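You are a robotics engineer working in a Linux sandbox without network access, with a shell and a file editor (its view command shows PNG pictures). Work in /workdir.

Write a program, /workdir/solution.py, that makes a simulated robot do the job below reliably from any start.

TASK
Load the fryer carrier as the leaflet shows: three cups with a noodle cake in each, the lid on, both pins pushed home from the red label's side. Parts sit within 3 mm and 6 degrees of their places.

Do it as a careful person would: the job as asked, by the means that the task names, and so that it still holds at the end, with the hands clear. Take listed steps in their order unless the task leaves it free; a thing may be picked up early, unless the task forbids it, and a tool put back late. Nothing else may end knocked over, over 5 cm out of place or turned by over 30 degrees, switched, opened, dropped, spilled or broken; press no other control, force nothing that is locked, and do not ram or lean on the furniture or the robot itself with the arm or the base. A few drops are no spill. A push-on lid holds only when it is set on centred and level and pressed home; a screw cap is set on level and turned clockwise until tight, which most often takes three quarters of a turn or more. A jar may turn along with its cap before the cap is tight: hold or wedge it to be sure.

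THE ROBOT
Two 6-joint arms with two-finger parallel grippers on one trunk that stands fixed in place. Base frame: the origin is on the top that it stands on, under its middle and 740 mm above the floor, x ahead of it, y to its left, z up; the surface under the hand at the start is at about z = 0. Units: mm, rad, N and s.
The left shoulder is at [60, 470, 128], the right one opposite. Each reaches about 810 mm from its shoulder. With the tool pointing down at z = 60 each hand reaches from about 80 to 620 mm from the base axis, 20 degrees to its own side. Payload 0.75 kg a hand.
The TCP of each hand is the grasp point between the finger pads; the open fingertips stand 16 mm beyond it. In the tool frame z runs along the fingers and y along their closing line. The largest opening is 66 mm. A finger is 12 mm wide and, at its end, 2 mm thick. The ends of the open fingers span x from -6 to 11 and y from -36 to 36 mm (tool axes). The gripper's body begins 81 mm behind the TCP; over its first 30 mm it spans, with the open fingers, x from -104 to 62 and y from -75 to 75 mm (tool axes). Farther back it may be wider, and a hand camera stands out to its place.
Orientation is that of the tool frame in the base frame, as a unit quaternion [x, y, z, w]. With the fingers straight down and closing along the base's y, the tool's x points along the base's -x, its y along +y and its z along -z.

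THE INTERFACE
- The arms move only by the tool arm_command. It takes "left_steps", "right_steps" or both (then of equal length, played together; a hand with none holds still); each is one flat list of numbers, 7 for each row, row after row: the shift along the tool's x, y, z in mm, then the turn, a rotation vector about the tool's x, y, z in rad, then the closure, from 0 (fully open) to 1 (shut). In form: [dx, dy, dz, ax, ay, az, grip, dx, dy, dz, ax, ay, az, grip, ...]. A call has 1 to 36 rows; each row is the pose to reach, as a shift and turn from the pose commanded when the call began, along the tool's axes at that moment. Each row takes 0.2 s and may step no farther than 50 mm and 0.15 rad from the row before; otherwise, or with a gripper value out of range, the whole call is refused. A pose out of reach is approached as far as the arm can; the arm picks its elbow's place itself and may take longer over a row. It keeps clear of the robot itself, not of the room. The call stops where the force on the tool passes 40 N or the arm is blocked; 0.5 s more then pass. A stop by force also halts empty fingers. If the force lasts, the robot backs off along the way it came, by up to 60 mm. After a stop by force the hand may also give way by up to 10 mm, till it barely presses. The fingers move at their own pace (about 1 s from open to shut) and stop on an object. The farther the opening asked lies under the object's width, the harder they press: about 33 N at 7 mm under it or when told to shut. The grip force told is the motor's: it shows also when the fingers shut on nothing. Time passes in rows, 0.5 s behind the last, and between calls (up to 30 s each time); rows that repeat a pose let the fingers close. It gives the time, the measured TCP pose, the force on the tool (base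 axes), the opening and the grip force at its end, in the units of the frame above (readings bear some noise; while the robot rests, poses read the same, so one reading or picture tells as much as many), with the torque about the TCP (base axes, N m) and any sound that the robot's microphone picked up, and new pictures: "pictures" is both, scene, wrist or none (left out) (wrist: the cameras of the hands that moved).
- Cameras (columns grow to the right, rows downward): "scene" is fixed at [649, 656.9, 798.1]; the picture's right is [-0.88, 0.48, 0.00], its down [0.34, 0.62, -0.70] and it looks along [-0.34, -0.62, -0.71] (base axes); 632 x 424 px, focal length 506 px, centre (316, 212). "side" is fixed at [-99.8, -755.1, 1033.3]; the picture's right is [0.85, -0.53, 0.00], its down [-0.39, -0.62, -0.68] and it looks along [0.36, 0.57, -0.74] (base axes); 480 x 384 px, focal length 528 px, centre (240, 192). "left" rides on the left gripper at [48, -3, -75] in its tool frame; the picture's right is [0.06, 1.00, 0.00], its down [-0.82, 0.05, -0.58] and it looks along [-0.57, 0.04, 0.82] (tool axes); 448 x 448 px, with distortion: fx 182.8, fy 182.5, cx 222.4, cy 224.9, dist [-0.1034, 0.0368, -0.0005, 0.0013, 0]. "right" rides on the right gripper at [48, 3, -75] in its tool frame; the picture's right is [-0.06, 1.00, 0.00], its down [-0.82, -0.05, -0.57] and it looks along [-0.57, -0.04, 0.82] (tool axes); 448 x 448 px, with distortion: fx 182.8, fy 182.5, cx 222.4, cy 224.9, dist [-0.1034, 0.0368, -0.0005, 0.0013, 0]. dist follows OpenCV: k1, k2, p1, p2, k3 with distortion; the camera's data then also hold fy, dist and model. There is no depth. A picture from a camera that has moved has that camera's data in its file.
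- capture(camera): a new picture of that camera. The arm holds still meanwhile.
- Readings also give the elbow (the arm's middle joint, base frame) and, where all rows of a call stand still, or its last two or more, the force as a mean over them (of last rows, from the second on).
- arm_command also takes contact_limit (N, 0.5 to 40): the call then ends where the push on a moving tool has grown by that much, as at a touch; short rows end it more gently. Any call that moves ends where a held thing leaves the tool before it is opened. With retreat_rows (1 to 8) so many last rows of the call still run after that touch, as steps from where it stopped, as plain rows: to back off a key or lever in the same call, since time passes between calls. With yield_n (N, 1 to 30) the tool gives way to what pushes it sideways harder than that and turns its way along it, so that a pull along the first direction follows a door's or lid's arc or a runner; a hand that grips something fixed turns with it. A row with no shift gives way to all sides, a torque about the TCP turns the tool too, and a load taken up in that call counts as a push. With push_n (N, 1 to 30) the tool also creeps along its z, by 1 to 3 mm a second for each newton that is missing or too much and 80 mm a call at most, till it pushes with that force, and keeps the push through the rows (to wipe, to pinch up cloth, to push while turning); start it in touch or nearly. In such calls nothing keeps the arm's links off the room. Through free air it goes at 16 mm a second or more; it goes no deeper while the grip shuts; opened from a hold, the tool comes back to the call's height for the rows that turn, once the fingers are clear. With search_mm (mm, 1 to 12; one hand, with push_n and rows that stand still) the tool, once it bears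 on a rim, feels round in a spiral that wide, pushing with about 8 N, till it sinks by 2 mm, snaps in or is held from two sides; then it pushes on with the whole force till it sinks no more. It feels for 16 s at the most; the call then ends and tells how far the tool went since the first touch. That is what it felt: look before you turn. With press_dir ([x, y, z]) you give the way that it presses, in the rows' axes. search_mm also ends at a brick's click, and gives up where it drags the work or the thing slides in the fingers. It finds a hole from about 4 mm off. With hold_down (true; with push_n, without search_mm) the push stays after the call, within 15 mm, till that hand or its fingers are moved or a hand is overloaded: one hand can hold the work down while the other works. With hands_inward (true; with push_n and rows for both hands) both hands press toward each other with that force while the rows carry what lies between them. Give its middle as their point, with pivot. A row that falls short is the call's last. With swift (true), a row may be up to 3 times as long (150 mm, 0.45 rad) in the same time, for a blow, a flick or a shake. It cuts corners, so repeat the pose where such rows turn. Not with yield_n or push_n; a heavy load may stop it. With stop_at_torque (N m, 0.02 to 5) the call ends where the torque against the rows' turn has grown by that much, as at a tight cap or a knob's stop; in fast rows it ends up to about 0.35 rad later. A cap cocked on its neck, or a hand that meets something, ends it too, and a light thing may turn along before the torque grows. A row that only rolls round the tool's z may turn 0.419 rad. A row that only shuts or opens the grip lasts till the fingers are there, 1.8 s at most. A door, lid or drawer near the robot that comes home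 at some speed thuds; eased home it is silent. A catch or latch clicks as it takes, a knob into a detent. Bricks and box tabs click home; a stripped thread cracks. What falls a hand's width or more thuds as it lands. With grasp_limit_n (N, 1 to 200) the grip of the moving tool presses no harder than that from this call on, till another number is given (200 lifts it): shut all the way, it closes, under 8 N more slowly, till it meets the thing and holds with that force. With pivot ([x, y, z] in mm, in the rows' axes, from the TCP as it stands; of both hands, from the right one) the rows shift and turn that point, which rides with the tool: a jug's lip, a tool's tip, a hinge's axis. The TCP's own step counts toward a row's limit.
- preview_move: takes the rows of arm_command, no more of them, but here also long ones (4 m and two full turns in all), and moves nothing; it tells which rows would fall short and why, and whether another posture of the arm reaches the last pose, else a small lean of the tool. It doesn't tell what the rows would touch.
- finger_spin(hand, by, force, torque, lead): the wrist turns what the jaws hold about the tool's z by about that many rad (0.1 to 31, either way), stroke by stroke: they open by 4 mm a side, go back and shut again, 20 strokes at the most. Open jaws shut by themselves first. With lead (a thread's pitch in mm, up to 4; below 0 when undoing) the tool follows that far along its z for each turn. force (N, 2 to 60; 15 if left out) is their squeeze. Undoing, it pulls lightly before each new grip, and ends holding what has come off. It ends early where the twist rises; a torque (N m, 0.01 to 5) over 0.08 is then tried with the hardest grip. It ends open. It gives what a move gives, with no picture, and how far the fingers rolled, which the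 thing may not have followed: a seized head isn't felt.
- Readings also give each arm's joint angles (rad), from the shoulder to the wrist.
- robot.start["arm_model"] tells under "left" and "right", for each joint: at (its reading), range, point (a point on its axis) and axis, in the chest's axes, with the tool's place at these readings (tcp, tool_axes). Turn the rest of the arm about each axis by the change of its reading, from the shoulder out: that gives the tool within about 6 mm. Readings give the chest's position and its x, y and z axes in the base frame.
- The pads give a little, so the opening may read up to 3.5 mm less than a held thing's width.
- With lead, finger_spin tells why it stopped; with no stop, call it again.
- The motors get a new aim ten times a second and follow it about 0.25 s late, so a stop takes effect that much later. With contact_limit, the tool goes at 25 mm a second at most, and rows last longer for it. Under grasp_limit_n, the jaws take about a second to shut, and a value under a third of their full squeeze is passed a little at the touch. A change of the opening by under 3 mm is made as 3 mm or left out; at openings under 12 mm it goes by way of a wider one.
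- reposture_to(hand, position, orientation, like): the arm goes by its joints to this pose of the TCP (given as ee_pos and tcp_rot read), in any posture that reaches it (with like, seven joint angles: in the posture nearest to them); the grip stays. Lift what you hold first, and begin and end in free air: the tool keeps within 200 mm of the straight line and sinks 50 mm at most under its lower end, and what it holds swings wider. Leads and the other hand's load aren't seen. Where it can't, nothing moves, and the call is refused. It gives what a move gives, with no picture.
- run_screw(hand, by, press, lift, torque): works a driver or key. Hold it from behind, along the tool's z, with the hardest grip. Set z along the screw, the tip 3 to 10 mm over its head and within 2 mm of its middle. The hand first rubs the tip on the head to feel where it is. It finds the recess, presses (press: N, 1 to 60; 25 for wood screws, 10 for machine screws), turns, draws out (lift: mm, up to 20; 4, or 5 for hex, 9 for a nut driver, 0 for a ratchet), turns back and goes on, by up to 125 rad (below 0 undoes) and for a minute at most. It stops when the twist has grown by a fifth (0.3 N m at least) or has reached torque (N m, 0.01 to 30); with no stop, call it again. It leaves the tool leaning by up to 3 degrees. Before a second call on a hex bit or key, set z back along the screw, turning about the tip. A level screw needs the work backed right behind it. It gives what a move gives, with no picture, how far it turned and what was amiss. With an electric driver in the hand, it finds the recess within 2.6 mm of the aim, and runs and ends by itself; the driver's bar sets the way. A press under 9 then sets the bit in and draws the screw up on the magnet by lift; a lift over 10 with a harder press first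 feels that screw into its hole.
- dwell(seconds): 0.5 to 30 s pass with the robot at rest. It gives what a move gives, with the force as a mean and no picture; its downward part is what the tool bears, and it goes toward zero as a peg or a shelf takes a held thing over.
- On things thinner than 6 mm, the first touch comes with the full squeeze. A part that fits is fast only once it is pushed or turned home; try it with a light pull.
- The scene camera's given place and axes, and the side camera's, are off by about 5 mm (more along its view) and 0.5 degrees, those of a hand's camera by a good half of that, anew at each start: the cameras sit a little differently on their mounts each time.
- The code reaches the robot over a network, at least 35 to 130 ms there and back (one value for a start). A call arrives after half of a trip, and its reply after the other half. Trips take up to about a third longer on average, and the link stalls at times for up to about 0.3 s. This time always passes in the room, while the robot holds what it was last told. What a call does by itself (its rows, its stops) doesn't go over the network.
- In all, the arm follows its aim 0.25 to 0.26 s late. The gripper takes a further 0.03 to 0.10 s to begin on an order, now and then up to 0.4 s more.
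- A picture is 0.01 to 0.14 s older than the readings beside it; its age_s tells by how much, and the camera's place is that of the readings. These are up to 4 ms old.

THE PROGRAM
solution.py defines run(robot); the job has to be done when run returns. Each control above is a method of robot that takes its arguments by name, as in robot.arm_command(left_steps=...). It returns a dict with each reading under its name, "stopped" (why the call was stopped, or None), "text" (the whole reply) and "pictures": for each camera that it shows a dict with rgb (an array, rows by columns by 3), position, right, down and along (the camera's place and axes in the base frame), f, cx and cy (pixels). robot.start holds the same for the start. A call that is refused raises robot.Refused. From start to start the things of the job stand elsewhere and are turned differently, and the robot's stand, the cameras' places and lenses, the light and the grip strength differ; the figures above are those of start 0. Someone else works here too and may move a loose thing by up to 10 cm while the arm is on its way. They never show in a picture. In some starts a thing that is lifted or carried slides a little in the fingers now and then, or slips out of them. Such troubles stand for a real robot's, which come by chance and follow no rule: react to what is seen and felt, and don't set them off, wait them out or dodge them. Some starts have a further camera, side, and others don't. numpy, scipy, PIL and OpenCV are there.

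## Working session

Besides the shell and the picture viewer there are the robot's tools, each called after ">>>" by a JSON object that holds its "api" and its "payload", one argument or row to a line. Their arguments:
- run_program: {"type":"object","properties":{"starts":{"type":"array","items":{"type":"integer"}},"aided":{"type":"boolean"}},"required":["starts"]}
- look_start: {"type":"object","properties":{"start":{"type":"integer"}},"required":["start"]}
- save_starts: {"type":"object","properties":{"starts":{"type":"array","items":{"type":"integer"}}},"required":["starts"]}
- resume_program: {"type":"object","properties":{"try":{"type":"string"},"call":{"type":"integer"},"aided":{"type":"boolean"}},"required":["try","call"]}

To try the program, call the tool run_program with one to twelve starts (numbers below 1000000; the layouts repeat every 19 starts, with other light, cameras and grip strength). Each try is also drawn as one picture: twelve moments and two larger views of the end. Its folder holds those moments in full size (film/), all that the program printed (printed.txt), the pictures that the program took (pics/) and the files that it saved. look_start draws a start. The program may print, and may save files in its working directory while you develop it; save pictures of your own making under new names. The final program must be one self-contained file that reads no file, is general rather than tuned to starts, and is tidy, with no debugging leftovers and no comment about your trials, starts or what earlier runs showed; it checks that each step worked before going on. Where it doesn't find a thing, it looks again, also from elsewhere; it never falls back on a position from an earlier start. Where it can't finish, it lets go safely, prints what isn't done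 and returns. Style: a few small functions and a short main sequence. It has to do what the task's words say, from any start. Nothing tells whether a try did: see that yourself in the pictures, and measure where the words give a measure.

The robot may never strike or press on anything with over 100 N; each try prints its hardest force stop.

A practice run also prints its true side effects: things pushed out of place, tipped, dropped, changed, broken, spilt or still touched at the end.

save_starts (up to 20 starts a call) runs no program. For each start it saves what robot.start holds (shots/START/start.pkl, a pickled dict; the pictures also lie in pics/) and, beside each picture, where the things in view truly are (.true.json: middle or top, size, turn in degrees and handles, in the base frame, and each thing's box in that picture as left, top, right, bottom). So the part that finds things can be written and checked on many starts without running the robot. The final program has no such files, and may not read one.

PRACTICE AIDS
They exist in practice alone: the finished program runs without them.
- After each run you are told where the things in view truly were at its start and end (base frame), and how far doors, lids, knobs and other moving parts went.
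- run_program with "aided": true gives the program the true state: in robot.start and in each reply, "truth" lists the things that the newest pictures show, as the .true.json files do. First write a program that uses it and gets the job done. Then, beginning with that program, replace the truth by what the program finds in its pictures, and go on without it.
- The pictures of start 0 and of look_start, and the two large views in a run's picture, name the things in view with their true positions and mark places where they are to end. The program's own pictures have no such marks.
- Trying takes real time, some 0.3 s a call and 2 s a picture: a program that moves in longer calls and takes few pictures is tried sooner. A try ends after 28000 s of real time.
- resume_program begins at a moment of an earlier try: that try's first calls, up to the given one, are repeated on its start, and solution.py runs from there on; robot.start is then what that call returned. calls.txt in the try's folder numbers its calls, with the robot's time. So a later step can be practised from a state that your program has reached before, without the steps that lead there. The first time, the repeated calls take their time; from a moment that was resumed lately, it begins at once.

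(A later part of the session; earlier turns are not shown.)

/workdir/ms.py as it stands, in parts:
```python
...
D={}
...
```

>>> {"api": "run_program", "payload": {
  "starts": [240,241,242,243,244,245,246,247,248,249]
}}

```text
start 240: the program ran to its end; ended at 789 s after 438 calls; force stops 0; side effects: none; picture: runs/083_start240/film.png
truly, at the start (base frame, mm): fryer carrier middle [359.0, 69.0, 43.0], turned -86.0 degrees; perforated steel cup middle [109.0, 152.0, 23.0], turned 174.0 degrees; small noodle cake middle [224.0, -212.0, 22.0], turned -97.0 degrees; perforated steel cup middle [228.0, 372.0, 23.0], turned -13.0 degrees; small noodle cake middle [279.0, -294.0, 22.0], turned -57.0 degrees; perforated steel cup middle [230.0, 267.0, 23.0], turned -157.0 degrees; small noodle cake middle [353.0, -228.0, 22.0], turned -17.0 degrees; carrier lid middle [568.0, 297.0, 16.0], turned 3.0 degrees; brass locking pin middle [151.0, 244.0, 9.0], turned -164.0 degrees; brass locking pin middle [112.0, 36.0, 9.0], turned 80.0 degrees; white cake dish middle [283.0, -257.0, 8.0], turned -97.0 degrees; leaflet middle [616.0, -128.0, 133.0], turned -89.0 degrees
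truly, at the end (base frame, mm): fryer carrier middle [353.0, 69.0, 43.0], turned -85.0 degrees; perforated steel cup middle [285.0, -5.0, 31.0], turned -166.0 degrees; small noodle cake middle [285.0, -6.0, 30.0], turned -95.0 degrees; perforated steel cup middle [280.0, 62.0, 31.0], turned 7.0 degrees; small noodle cake middle [274.0, 130.0, 30.0], turned -101.0 degrees; perforated steel cup middle [273.0, 130.0, 31.0], turned 176.0 degrees; small noodle cake middle [280.0, 62.0, 30.0], turned -12.0 degrees; carrier lid middle [279.0, 63.0, 70.0], turned -85.0 degrees; brass locking pin middle [267.0, 175.0, 67.0], turned -86.0 degrees; brass locking pin middle [285.0, -49.0, 67.0], turned -85.0 degrees; white cake dish middle [284.0, -257.0, 8.0], turned -97.0 degrees
Done: finding the parts
Done: cup 1
Done: cup 2
Done: cup 3
Done: cake 1
Done: cake 2
Done: cake 3
Done: lid
Done: pin 1
Done: pin 2

start 241: the program ran to its end; ended at 1030 s after 548 calls; force stops 0; side effects: none; picture: runs/083_start241/film.png
truly, at the start (base frame, mm): fryer carrier middle [430.0, 100.0, 43.0], turned -89.0 degrees; perforated steel cup middle [243.0, 159.0, 23.0], turned -25.0 degrees; small noodle cake middle [322.0, -184.0, 22.0], turned -77.0 degrees; perforated steel cup middle [635.0, 452.0, 23.0], turned 46.0 degrees; small noodle cake middle [402.0, -242.0, 22.0], turned -37.0 degrees; perforated steel cup middle [526.0, 292.0, 23.0], turned 15.0 degrees; small noodle cake middle [448.0, -154.0, 22.0], turned 3.0 degrees; carrier lid middle [226.0, 360.0, 16.0], turned -84.0 degrees; brass locking pin middle [433.0, 304.0, 9.0], turned 119.0 degrees; brass locking pin middle [199.0, -76.0, 9.0], turned 177.0 degrees; white cake dish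 middle [393.0, -205.0, 8.0], turned -77.0 degrees; leaflet middle [684.0, -127.0, 133.0], turned -90.0 degrees
truly, at the end (base frame, mm): fryer carrier middle [436.0, 38.0, 43.0], turned -89.0 degrees; perforated steel cup middle [361.0, 37.0, 31.0], turned -39.0 degrees; small noodle cake middle [360.0, 105.0, 30.0], turned -148.0 degrees; perforated steel cup middle [361.0, -30.0, 31.0], turned -14.0 degrees; small noodle cake middle [360.0, 36.0, 30.0], turned -39.0 degrees; perforated steel cup middle [361.0, 105.0, 31.0], turned -60.0 degrees; small noodle cake middle [360.0, -29.0, 30.0], turned 11.0 degrees; carrier lid middle [362.0, 38.0, 70.0], turned 91.0 degrees; brass locking pin middle [357.0, 150.0, 67.0], turned -90.0 degrees; brass locking pin middle [359.0, -74.0, 67.0], turned -89.0 degrees; white cake dish middle [393.0, -205.0, 8.0], turned -77.0 degrees
Setback: the carrier is not seen well
Done: finding the parts
Done: cup 1
Done: cup 2
Done: cup 3
Done: cake 1
Done: cake 2
Done: cake 3
Done: lid
Done: pin 1
Done: pin 2

start 242: the program ran to its end; ended at 923 s after 486 calls; force stops 0; side effects: none; picture: runs/083_start242/film.png
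truly, at the start (base frame, mm): fryer carrier middle [387.0, 71.0, 43.0], turned -91.0 degrees; perforated steel cup middle [216.0, 402.0, 23.0], turned 43.0 degrees; small noodle cake middle [133.0, -184.0, 22.0], turned -84.0 degrees; perforated steel cup middle [71.0, 321.0, 23.0], turned -40.0 degrees; small noodle cake middle [205.0, -252.0, 22.0], turned -44.0 degrees; perforated steel cup middle [312.0, 319.0, 23.0], turned -16.0 degrees; small noodle cake middle [262.0, -172.0, 22.0], turned -4.0 degrees; carrier lid middle [534.0, 392.0, 16.0], turned 68.0 degrees; brass locking pin middle [134.0, -4.0, 9.0], turned 72.0 degrees; brass locking pin middle [402.0, -126.0, 9.0], turned -118.0 degrees; white cake dish middle [201.0, -215.0, 8.0], turned -84.0 degrees; leaflet middle [631.0, -169.0, 133.0], turned -91.0 degrees
truly, at the end (base frame, mm): fryer carrier middle [383.0, 71.0, 43.0], turned -90.0 degrees; perforated steel cup middle [309.0, 72.0, 31.0], turned -123.0 degrees; small noodle cake middle [310.0, 72.0, 30.0], turned -147.0 degrees; perforated steel cup middle [308.0, 140.0, 31.0], turned -11.0 degrees; small noodle cake middle [307.0, 141.0, 30.0], turned -101.0 degrees; perforated steel cup middle [307.0, 4.0, 31.0], turned -49.0 degrees; small noodle cake middle [307.0, 4.0, 30.0], turned 26.0 degrees; carrier lid middle [308.0, 71.0, 70.0], turned -91.0 degrees; brass locking pin middle [306.0, 184.0, 67.0], turned -91.0 degrees; brass locking pin middle [304.0, -40.0, 67.0], turned -90.0 degrees; white cake dish middle [201.0, -215.0, 8.0], turned -84.0 degrees
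Done: finding the parts
Done: cup 1
Done: cup 2
Done: cup 3
Done: cake 1
Done: cake 2
Setback: the left arm stopped in row 5 (left hand): the held thing left the tool; the commanded pose is now the measured one
Done: cake 3
Done: lid
Done: pin 1
Done: pin 2

start 243: the program ran to its end; ended at 771 s after 429 calls; force stops 0; side effects: none; picture: runs/083_start243/film.png
truly, at the start (base frame, mm): fryer carrier middle [377.0, 37.0, 43.0], turned -90.0 degrees; perforated steel cup middle [147.0, 135.0, 23.0], turned 95.0 degrees; small noodle cake middle [268.0, -209.0, 22.0], turned -98.0 degrees; perforated steel cup middle [24.0, 245.0, 23.0], turned -75.0 degrees; small noodle cake middle [321.0, -293.0, 22.0], turned -58.0 degrees; perforated steel cup middle [174.0, 379.0, 23.0], turned -67.0 degrees; small noodle cake middle [397.0, -228.0, 22.0], turned -18.0 degrees; carrier lid middle [464.0, 368.0, 16.0], turned -120.0 degrees; brass locking pin middle [166.0, 266.0, 9.0], turned 53.0 degrees; brass locking pin middle [107.0, 10.0, 9.0], turned -43.0 degrees; white cake dish middle [327.0, -255.0, 8.0], turned -98.0 degrees; leaflet middle [633.0, -196.0, 133.0], turned -91.0 degrees
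truly, at the end (base frame, mm): fryer carrier middle [373.0, 36.0, 43.0], turned -90.0 degrees; perforated steel cup middle [298.0, -32.0, 31.0], turned 109.0 degrees; small noodle cake middle [299.0, 103.0, 30.0], turned -159.0 degrees; perforated steel cup middle [299.0, 36.0, 31.0], turned -30.0 degrees; small noodle cake middle [298.0, -32.0, 30.0], turned -34.0 degrees; perforated steel cup middle [298.0, 104.0, 31.0], turned 110.0 degrees; small noodle cake middle [299.0, 38.0, 30.0], turned -20.0 degrees; carrier lid middle [299.0, 35.0, 70.0], turned 90.0 degrees; brass locking pin middle [295.0, 148.0, 67.0], turned -90.0 degrees; brass locking pin middle [295.0, -76.0, 67.0], turned -90.0 degrees; white cake dish middle [327.0, -255.0, 8.0], turned -98.0 degrees; leaflet middle [633.0, -196.0, 133.0], turned -91.0 degrees
Done: finding the parts
Done: cup 1
Done: cup 2
Done: cup 3
Done: cake 1
Done: cake 2
Done: cake 3
Done: lid
Done: pin 1
Done: pin 2

start 244: the program ran to its end; ended at 937 s after 501 calls; force stops 0; side effects: none; picture: runs/083_start244/film.png
truly, at the start (base frame, mm): fryer carrier middle [212.0, 117.0, 43.0], turned -101.0 degrees; perforated steel cup middle [-81.0, 129.0, 23.0], turned -133.0 degrees; small noodle cake middle [129.0, -180.0, 22.0], turned -70.0 degrees; perforated steel cup middle [-63.0, 343.0, 23.0], turned 130.0 degrees; small noodle cake middle [216.0, -228.0, 22.0], turned -30.0 degrees; perforated steel cup middle [178.0, 336.0, 23.0], turned -87.0 degrees; small noodle cake middle [251.0, -135.0, 22.0], turned 10.0 degrees; carrier lid middle [341.0, 452.0, 16.0], turned -118.0 degrees; brass locking pin middle [84.0, 308.0, 9.0], turned -50.0 degrees; brass locking pin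 middle [29.0, 184.0, 9.0], turned 163.0 degrees; leaflet middle [475.0, -94.0, 133.0], turned -88.0 degrees; white cake dish middle [203.0, -192.0, 8.0], turned -70.0 degrees
truly, at the end (base frame, mm): fryer carrier middle [229.0, 95.0, 43.0], turned -100.0 degrees; perforated steel cup middle [144.0, 40.0, 31.0], turned -53.0 degrees; small noodle cake middle [156.0, 107.0, 30.0], turned -16.0 degrees; perforated steel cup middle [166.0, 174.0, 31.0], turned -178.0 degrees; small noodle cake middle [165.0, 175.0, 30.0], turned 42.0 degrees; perforated steel cup middle [155.0, 108.0, 31.0], turned -66.0 degrees; small noodle cake middle [144.0, 41.0, 30.0], turned 34.0 degrees; carrier lid middle [156.0, 106.0, 70.0], turned 80.0 degrees; brass locking pin middle [171.0, 218.0, 67.0], turned -100.0 degrees; brass locking pin middle [134.0, -3.0, 67.0], turned -100.0 degrees; white cake dish middle [203.0, -192.0, 8.0], turned -70.0 degrees; leaflet middle [475.0, -94.0, 133.0], turned -88.0 degrees
Done: finding the parts
Done: cup 1
Done: cup 2
Done: cup 3
Done: cake 1
Done: cake 2
Done: cake 3
Done: lid
Done: pin 1
Done: pin 2

start 245: the program ran to its end; ended at 1066 s after 562 calls; force stops 0; side effects: none; picture: runs/083_start245/film.png
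truly, at the start (base frame, mm): fryer carrier middle [409.0, 119.0, 43.0], turned -86.0 degrees; perforated steel cup middle [89.0, 179.0, 23.0], turned -64.0 degrees; small noodle cake middle [303.0, -140.0, 22.0], turned -103.0 degrees; perforated steel cup middle [216.0, 170.0, 23.0], turned -40.0 degrees; small noodle cake middle [349.0, -227.0, 22.0], turned -63.0 degrees; perforated steel cup middle [175.0, 365.0, 23.0], turned -36.0 degrees; small noodle cake middle [429.0, -169.0, 22.0], turned -23.0 degrees; carrier lid middle [418.0, 438.0, 16.0], turned 79.0 degrees; brass locking pin middle [217.0, 270.0, 9.0], turned -20.0 degrees; brass locking pin middle [131.0, 286.0, 9.0], turned -102.0 degrees; white cake dish middle [358.0, -190.0, 8.0], turned -103.0 degrees; leaflet middle [673.0, -129.0, 133.0], turned -89.0 degrees
truly, at the end (base frame, mm): fryer carrier middle [402.0, 119.0, 43.0], turned -85.0 degrees; perforated steel cup middle [333.0, 45.0, 31.0], turned -45.0 degrees; small noodle cake middle [329.0, 113.0, 30.0], turned 20.0 degrees; perforated steel cup middle [329.0, 113.0, 31.0], turned 58.0 degrees; small noodle cake middle [323.0, 180.0, 30.0], turned 23.0 degrees; perforated steel cup middle [323.0, 180.0, 31.0], turned -94.0 degrees; small noodle cake middle [332.0, 45.0, 30.0], turned 26.0 degrees; carrier lid middle [328.0, 114.0, 70.0], turned -85.0 degrees; brass locking pin middle [334.0, 1.0, 67.0], turned -85.0 degrees; brass locking pin middle [316.0, 225.0, 67.0], turned -86.0 degrees; white cake dish middle [358.0, -190.0, 8.0], turned -103.0 degrees
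Done: finding the parts
Done: cup 1
Done: cup 2
Done: cup 3
Done: cake 1
Done: cake 2
Setback: the right arm stopped in row 7 (right hand): the held thing left the tool; the commanded pose is now the measured one
Setback: the left arm stopped in row 6 (left hand): the held thing left the tool; the commanded pose is now the measured one
Done: cake 3
Done: lid
Done: pin 1
Done: pin 2

start 246: the program ran to its end; ended at 820 s after 461 calls; force stops 0; side effects: none; picture: runs/083_start246/film.png
truly, at the start (base frame, mm): fryer carrier middle [435.0, 32.0, 43.0], turned -89.0 degrees; perforated steel cup middle [438.0, 354.0, 23.0], turned -130.0 degrees; small noodle cake middle [141.0, -204.0, 22.0], turned -84.0 degrees; perforated steel cup middle [306.0, 371.0, 23.0], turned 105.0 degrees; small noodle cake middle [213.0, -272.0, 22.0], turned -44.0 degrees; perforated steel cup middle [157.0, 346.0, 23.0], turned 29.0 degrees; small noodle cake middle [270.0, -191.0, 22.0], turned -4.0 degrees; carrier lid middle [385.0, 255.0, 16.0], turned 176.0 degrees; brass locking pin middle [227.0, 142.0, 9.0], turned 149.0 degrees; brass locking pin middle [501.0, -226.0, 9.0], turned -120.0 degrees; white cake dish middle [209.0, -234.0, 8.0], turned -84.0 degrees
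truly, at the end (base frame, mm): fryer carrier middle [429.0, 31.0, 43.0], turned -90.0 degrees; perforated steel cup middle [354.0, -37.0, 31.0], turned 139.0 degrees; small noodle cake middle [355.0, 31.0, 30.0], turned -145.0 degrees; perforated steel cup middle [354.0, 31.0, 31.0], turned 13.0 degrees; small noodle cake middle [354.0, 98.0, 30.0], turned 54.0 degrees; perforated steel cup middle [354.0, 99.0, 31.0], turned -137.0 degrees; small noodle cake middle [354.0, -37.0, 30.0], turned -1.0 degrees; carrier lid middle [355.0, 30.0, 70.0], turned 91.0 degrees; brass locking pin middle [351.0, 143.0, 67.0], turned -90.0 degrees; brass locking pin middle [352.0, -82.0, 67.0], turned -90.0 degrees; white cake dish middle [209.0, -234.0, 8.0], turned -84.0 degrees
Done: finding the parts
Done: cup 1
Setback: the cup is not where it was
Done: cup 2
Done: cup 3
Done: cake 1
Done: cake 2
Done: cake 3
Done: lid
Done: pin 1
Done: pin 2

start 247: the program ran to its end; ended at 813 s after 439 calls; force stops 0; side effects: none; picture: runs/083_start247/film.png
truly, at the start (base frame, mm): fryer carrier middle [364.0, 50.0, 43.0], turned -90.0 degrees; perforated steel cup middle [294.0, 276.0, 23.0], turned -109.0 degrees; small noodle cake middle [247.0, -193.0, 22.0], turned -97.0 degrees; perforated steel cup middle [254.0, 414.0, 23.0], turned -97.0 degrees; small noodle cake middle [302.0, -275.0, 22.0], turned -57.0 degrees; perforated steel cup middle [194.0, 26.0, 23.0], turned -5.0 degrees; small noodle cake middle [376.0, -209.0, 22.0], turned -17.0 degrees; carrier lid middle [541.0, 279.0, 16.0], turned 165.0 degrees; brass locking pin middle [188.0, 247.0, 9.0], turned -64.0 degrees; brass locking pin middle [169.0, 172.0, 9.0], turned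 120.0 degrees; white cake dish middle [307.0, -237.0, 8.0], turned -97.0 degrees; leaflet middle [610.0, -163.0, 133.0], turned -87.0 degrees
truly, at the end (base frame, mm): fryer carrier middle [359.0, 50.0, 43.0], turned -90.0 degrees; perforated steel cup middle [285.0, 118.0, 31.0], turned -168.0 degrees; small noodle cake middle [284.0, 118.0, 30.0], turned -161.0 degrees; perforated steel cup middle [285.0, 50.0, 31.0], turned -66.0 degrees; small noodle cake middle [285.0, -17.0, 30.0], turned -88.0 degrees; perforated steel cup middle [285.0, -18.0, 31.0], turned 89.0 degrees; small noodle cake middle [284.0, 50.0, 30.0], turned -17.0 degrees; carrier lid middle [284.0, 50.0, 70.0], turned 90.0 degrees; brass locking pin middle [282.0, -62.0, 67.0], turned -90.0 degrees; brass locking pin middle [282.0, 162.0, 67.0], turned -90.0 degrees; white cake dish middle [307.0, -237.0, 8.0], turned -97.0 degrees; leaflet middle [610.0, -163.0, 133.0], turned -87.0 degrees
Done: finding the parts
Done: cup 1
Done: cup 2
Done: cup 3
Done: cake 1
Done: cake 2
Done: cake 3
Done: lid
Done: pin 1
Done: pin 2

start 248: the program ran to its end; ended at 750 s after 433 calls; force stops 0; side effects: none; picture: runs/083_start248/film.png
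truly, at the start (base frame, mm): fryer carrier middle [401.0, 121.0, 43.0], turned -95.0 degrees; perforated steel cup middle [207.0, 345.0, 23.0], turned 79.0 degrees; small noodle cake middle [256.0, -163.0, 22.0], turned -76.0 degrees; perforated steel cup middle [216.0, 189.0, 23.0], turned 138.0 degrees; small noodle cake middle [337.0, -220.0, 22.0], turned -36.0 degrees; perforated steel cup middle [255.0, 454.0, 23.0], turned 18.0 degrees; small noodle cake middle [382.0, -132.0, 22.0], turned 4.0 degrees; carrier lid middle [522.0, 368.0, 16.0], turned -171.0 degrees; brass locking pin middle [78.0, 284.0, 9.0], turned 171.0 degrees; brass locking pin middle [78.0, 124.0, 9.0], turned 170.0 degrees; white cake dish middle [328.0, -184.0, 8.0], turned -76.0 degrees; leaflet middle [663.0, -164.0, 133.0], turned -86.0 degrees
truly, at the end (base frame, mm): fryer carrier middle [397.0, 121.0, 43.0], turned -95.0 degrees; perforated steel cup middle [317.0, 61.0, 31.0], turned 42.0 degrees; small noodle cake middle [331.0, 195.0, 30.0], turned -95.0 degrees; perforated steel cup middle [330.0, 196.0, 31.0], turned 74.0 degrees; small noodle cake middle [323.0, 128.0, 30.0], turned -100.0 degrees; perforated steel cup middle [323.0, 128.0, 31.0], turned -4.0 degrees; small noodle cake middle [317.0, 60.0, 30.0], turned -7.0 degrees; carrier lid middle [323.0, 128.0, 70.0], turned 85.0 degrees; brass locking pin middle [330.0, 240.0, 67.0], turned -95.0 degrees; brass locking pin middle [310.0, 17.0, 67.0], turned -95.0 degrees; white cake dish middle [328.0, -184.0, 8.0], turned -76.0 degrees
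Done: finding the parts
Done: cup 1
Done: cup 2
Done: cup 3
Done: cake 1
Done: cake 2
Done: cake 3
Done: lid
Done: pin 1
Done: pin 2

start 249: the program ran to its end; ended at 1067 s after 553 calls; force stops 0; side effects: none; picture: runs/083_start249/film.png
truly, at the start (base frame, mm): fryer carrier middle [285.0, 138.0, 43.0], turned 95.0 degrees; perforated steel cup middle [50.0, 333.0, 23.0], turned -113.0 degrees; small noodle cake middle [130.0, -205.0, 22.0], turned -84.0 degrees; perforated steel cup middle [229.0, 444.0, 23.0], turned 106.0 degrees; small noodle cake middle [202.0, -273.0, 22.0], turned -44.0 degrees; perforated steel cup middle [322.0, 449.0, 23.0], turned 180.0 degrees; small noodle cake middle [260.0, -192.0, 22.0], turned -4.0 degrees; carrier lid middle [512.0, 251.0, 16.0], turned -69.0 degrees; brass locking pin middle [472.0, -3.0, 9.0], turned 4.0 degrees; brass locking pin middle [236.0, -47.0, 9.0], turned -55.0 degrees; leaflet middle [625.0, -125.0, 133.0], turned -89.0 degrees; white cake dish middle [199.0, -236.0, 8.0], turned -84.0 degrees
truly, at the end (base frame, mm): fryer carrier middle [272.0, 120.0, 43.0], turned 94.0 degrees; perforated steel cup middle [353.0, 57.0, 31.0], turned 85.0 degrees; small noodle cake middle [353.0, 55.0, 30.0], turned -176.0 degrees; perforated steel cup middle [347.0, 125.0, 31.0], turned -85.0 degrees; small noodle cake middle [343.0, 192.0, 30.0], turned -40.0 degrees; perforated steel cup middle [342.0, 193.0, 31.0], turned 125.0 degrees; small noodle cake middle [346.0, 126.0, 30.0], turned 68.0 degrees; carrier lid middle [346.0, 125.0, 70.0], turned -86.0 degrees; brass locking pin middle [358.0, 14.0, 67.0], turned 94.0 degrees; brass locking pin middle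 [341.0, 237.0, 67.0], turned 94.0 degrees; white cake dish middle [199.0, -236.0, 8.0], turned -84.0 degrees
Done: finding the parts
Done: cup 1
Done: cup 2
Done: cup 3
Done: cake 1
Done: cake 2
Done: cake 3
Done: lid
Done: pin 1
Done: pin 2
```

```bash
cd /workdir && cat ms.py && head -3 d062.txt && ls runs/083_start240 && cp solution.py sol_083_clean.py
```

```text
import numpy as np,sys
D={}
exec(open(sys.argv[1]).read())
for s,(c,cups,cakes,lid,pins) in D.items():
    P=np.array(cups+[lid[:2]]); a=np.radians(c[2]+90); R=np.array([[np.cos(a),np.sin(a)],[-np.sin(a),np.cos(a)]])
    loc=lambda p:R@(np.array(p[:2])-c[:2])+(74.5,0)
    off=lambda p:min(np.hypot(*(loc(p)-(0,y))) for y in(-68,0,68))
    print(s,'cups %.1f'%max(map(off,cups)),'cakes(well) %.1f'%max(map(off,cakes)),'cakes(cup) %.1f'%max(min(np.hypot(*np.subtract(k,u)) for u in cups) for k in cakes),'lid %.1f %d'%(off(lid),(lid[2]-c[2]+90)%180-90),'pins',[tuple(np.round(loc(p),1).tolist()) for p in pins])
D[200]=((345,48,-87),[(270,45),(274,-23),(267,113)],[(276,-23),(267,111),(271,44)],(271,44,93),[(263,157),(273,-67)])
D[201]=((351,71,-98),[(268,15),(286,149),(277,82)],[(277,82),(287,150),(268,16)],(278,81,-98),[(291,193),(258,-29)])
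D[202]=((353,68,-86),[(273,131),(284,-5),(279,62)],[(285,-5),(274,130),(278,62)],(279,63,-85),[(267,174),(284,-50)])
calls.txt
film
film.png
pics
printed.txt
solution.py
```

View /workdir/runs/083_start245/film.png

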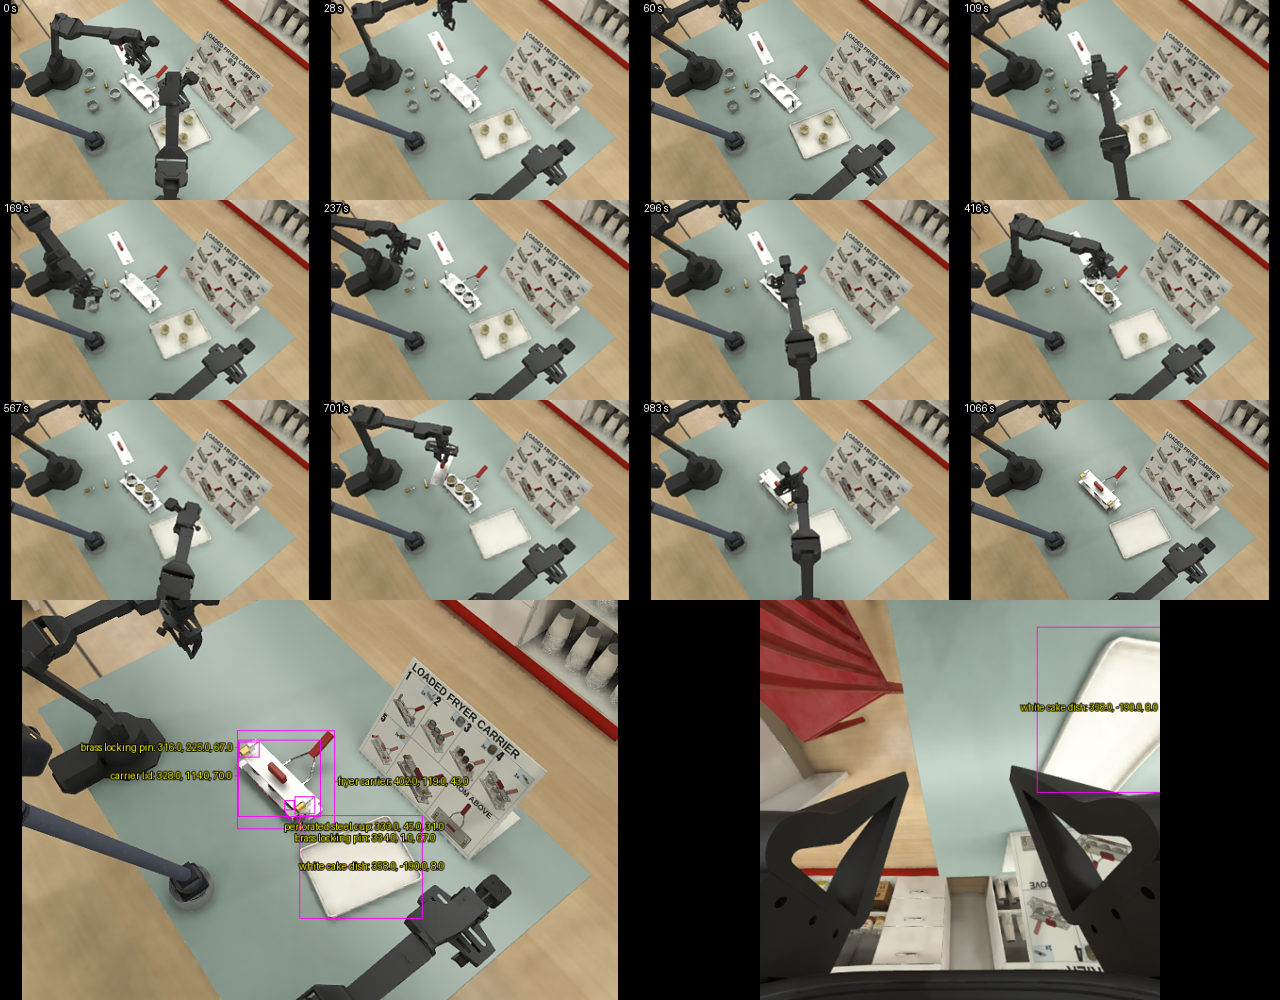

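```bash
cd /workdir && cat > d083.txt <<'E'
D[240]=((353,69,-85),[(285,-5),(280,62),(273,130)],[(285,-6),(274,130),(280,62)],(279,63,-85),[(267,175),(285,-49)])
D[241]=((436,38,-89),[(361,37),(361,-30),(361,105)],[(360,105),(360,36),(360,-29)],(362,38,91),[(357,150),(359,-74)])
D[242]=((383,71,-90),[(309,72),(308,140),(307,4)],[(310,72),(307,141),(307,4)],(308,71,-91),[(306,184),(304,-40)])
D[243]=((373,36,-90),[(298,-32),(299,36),(298,104)],[(299,103),(298,-32),(299,38)],(299,35,90),[(295,148),(295,-76)])
D[244]=((229,95,-100),[(144,40),(166,174),(155,108)],[(156,107),(165,175),(144,41)],(156,106,80),[(171,218),(134,-3)])
D[245]=((402,119,-85),[(333,45),(329,113),(323,180)],[(329,113),(323,180),(332,45)],(328,114,-85),[(334,1),(316,225)])
D[246]=((429,31,-90),[(354,-37),(354,31),(354,99)],[(355,31),(354,98),(354,-37)],(355,30,91),[(351,143),(352,-82)])
D[247]=((359,50,-90),[(285,118),(285,50),(285,-18)],[(284,118),(285,-17),(284,50)],(284,50,90),[(282,-62),(282,162)])
D[248]=((397,121,-95),[(317,61),(330,196),(323,128)],[(331,195),(323,128),(317,60)],(323,128,85),[(330,240),(310,17)])
D[249]=((272,120,94),[(353,57),(347,125),(342,193)],[(353,55),(343,192),(346,126)],(346,125,-86),[(358,14),(341,237)])
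E
python3 ms.py d083.txt; for s in 241 244 249 242 245; do echo == $s; ls runs/083_start$s/film | tr '\n' ' '; echo; grep -n -i -E "thud|sound|left the tool|stopped" runs/083_start$s/calls.txt | cut -c1-200 | head -8; done; head -5 runs/083_start241/calls.txt | cut -c1-200
```

```text
240 cups 1.3 cakes(well) 1.3 cakes(cup) 1.0 lid 0.5 0 pins [(-1.9, 113.1), (-3.5, -111.6)]
241 cups 2.1 cakes(well) 3.5 cakes(cup) 1.4 lid 1.4 0 pins [(-2.5, 113.4), (-4.4, -110.6)]
242 cups 1.8 cakes(well) 2.5 cakes(cup) 1.4 lid 0.5 -1 pins [(-2.5, 113.0), (-4.5, -111.0)]
243 cups 0.5 cakes(well) 2.1 cakes(cup) 2.0 lid 1.1 0 pins [(-3.5, 112.0), (-3.5, -112.0)]
244 cups 1.7 cakes(well) 2.4 cakes(cup) 1.4 lid 2.0 0 pins [(-4.0, 111.1), (-2.0, -113.0)]
245 cups 1.3 cakes(well) 1.7 cakes(cup) 1.0 lid 1.5 0 pins [(-3.5, -111.6), (-1.9, 113.1)]
246 cups 0.5 cakes(well) 1.1 cakes(cup) 1.0 lid 1.1 1 pins [(-3.5, 112.0), (-2.5, -113.0)]
247 cups 0.5 cakes(well) 1.1 cakes(cup) 1.0 lid 0.5 0 pins [(-2.5, -112.0), (-2.5, 112.0)]
248 cups 1.5 cakes(well) 2.3 cakes(cup) 1.4 lid 0.6 0 pins [(-2.6, 112.7), (-3.1, -111.2)]
249 cups 2.0 cakes(well) 3.1 cakes(cup) 2.0 lid 0.4 0 pins [(-3.9, 111.7), (-2.5, -111.9)]
== 241
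00_0s.png 01_40s.png 02_62s.png 03_124s.png 04_186s.png 05_253s.png 06_302s.png 07_447s.png 08_612s.png 09_813s.png 10_902s.png 11_1030s.png 
== 244
00_0s.png 01_30s.png 02_59s.png 03_106s.png 04_149s.png 05_208s.png 06_297s.png 07_368s.png 08_473s.png 09_606s.png 10_841s.png 11_937s.png 
== 249
00_0s.png 01_26s.png 02_59s.png 03_105s.png 04_179s.png 05_227s.png 06_336s.png 07_416s.png 08_585s.png 09_754s.png 10_985s.png 11_1067s.png 
== 242
00_0s.png 01_30s.png 02_59s.png 03_105s.png 04_161s.png 05_206s.png 06_288s.png 07_362s.png 08_461s.png 09_581s.png 10_810s.png 11_923s.png 
== 245
00_0s.png 01_28s.png 02_60s.png 03_109s.png 04_169s.png 05_237s.png 06_296s.png 07_416s.png 08_567s.png 09_701s.png 10_983s.png 11_1066s.png 
1 4.8 s arm_command
2 9.3 s arm_command
3 9.4 s capture
4 12.8 s arm_command
5 13.0 s capture
```

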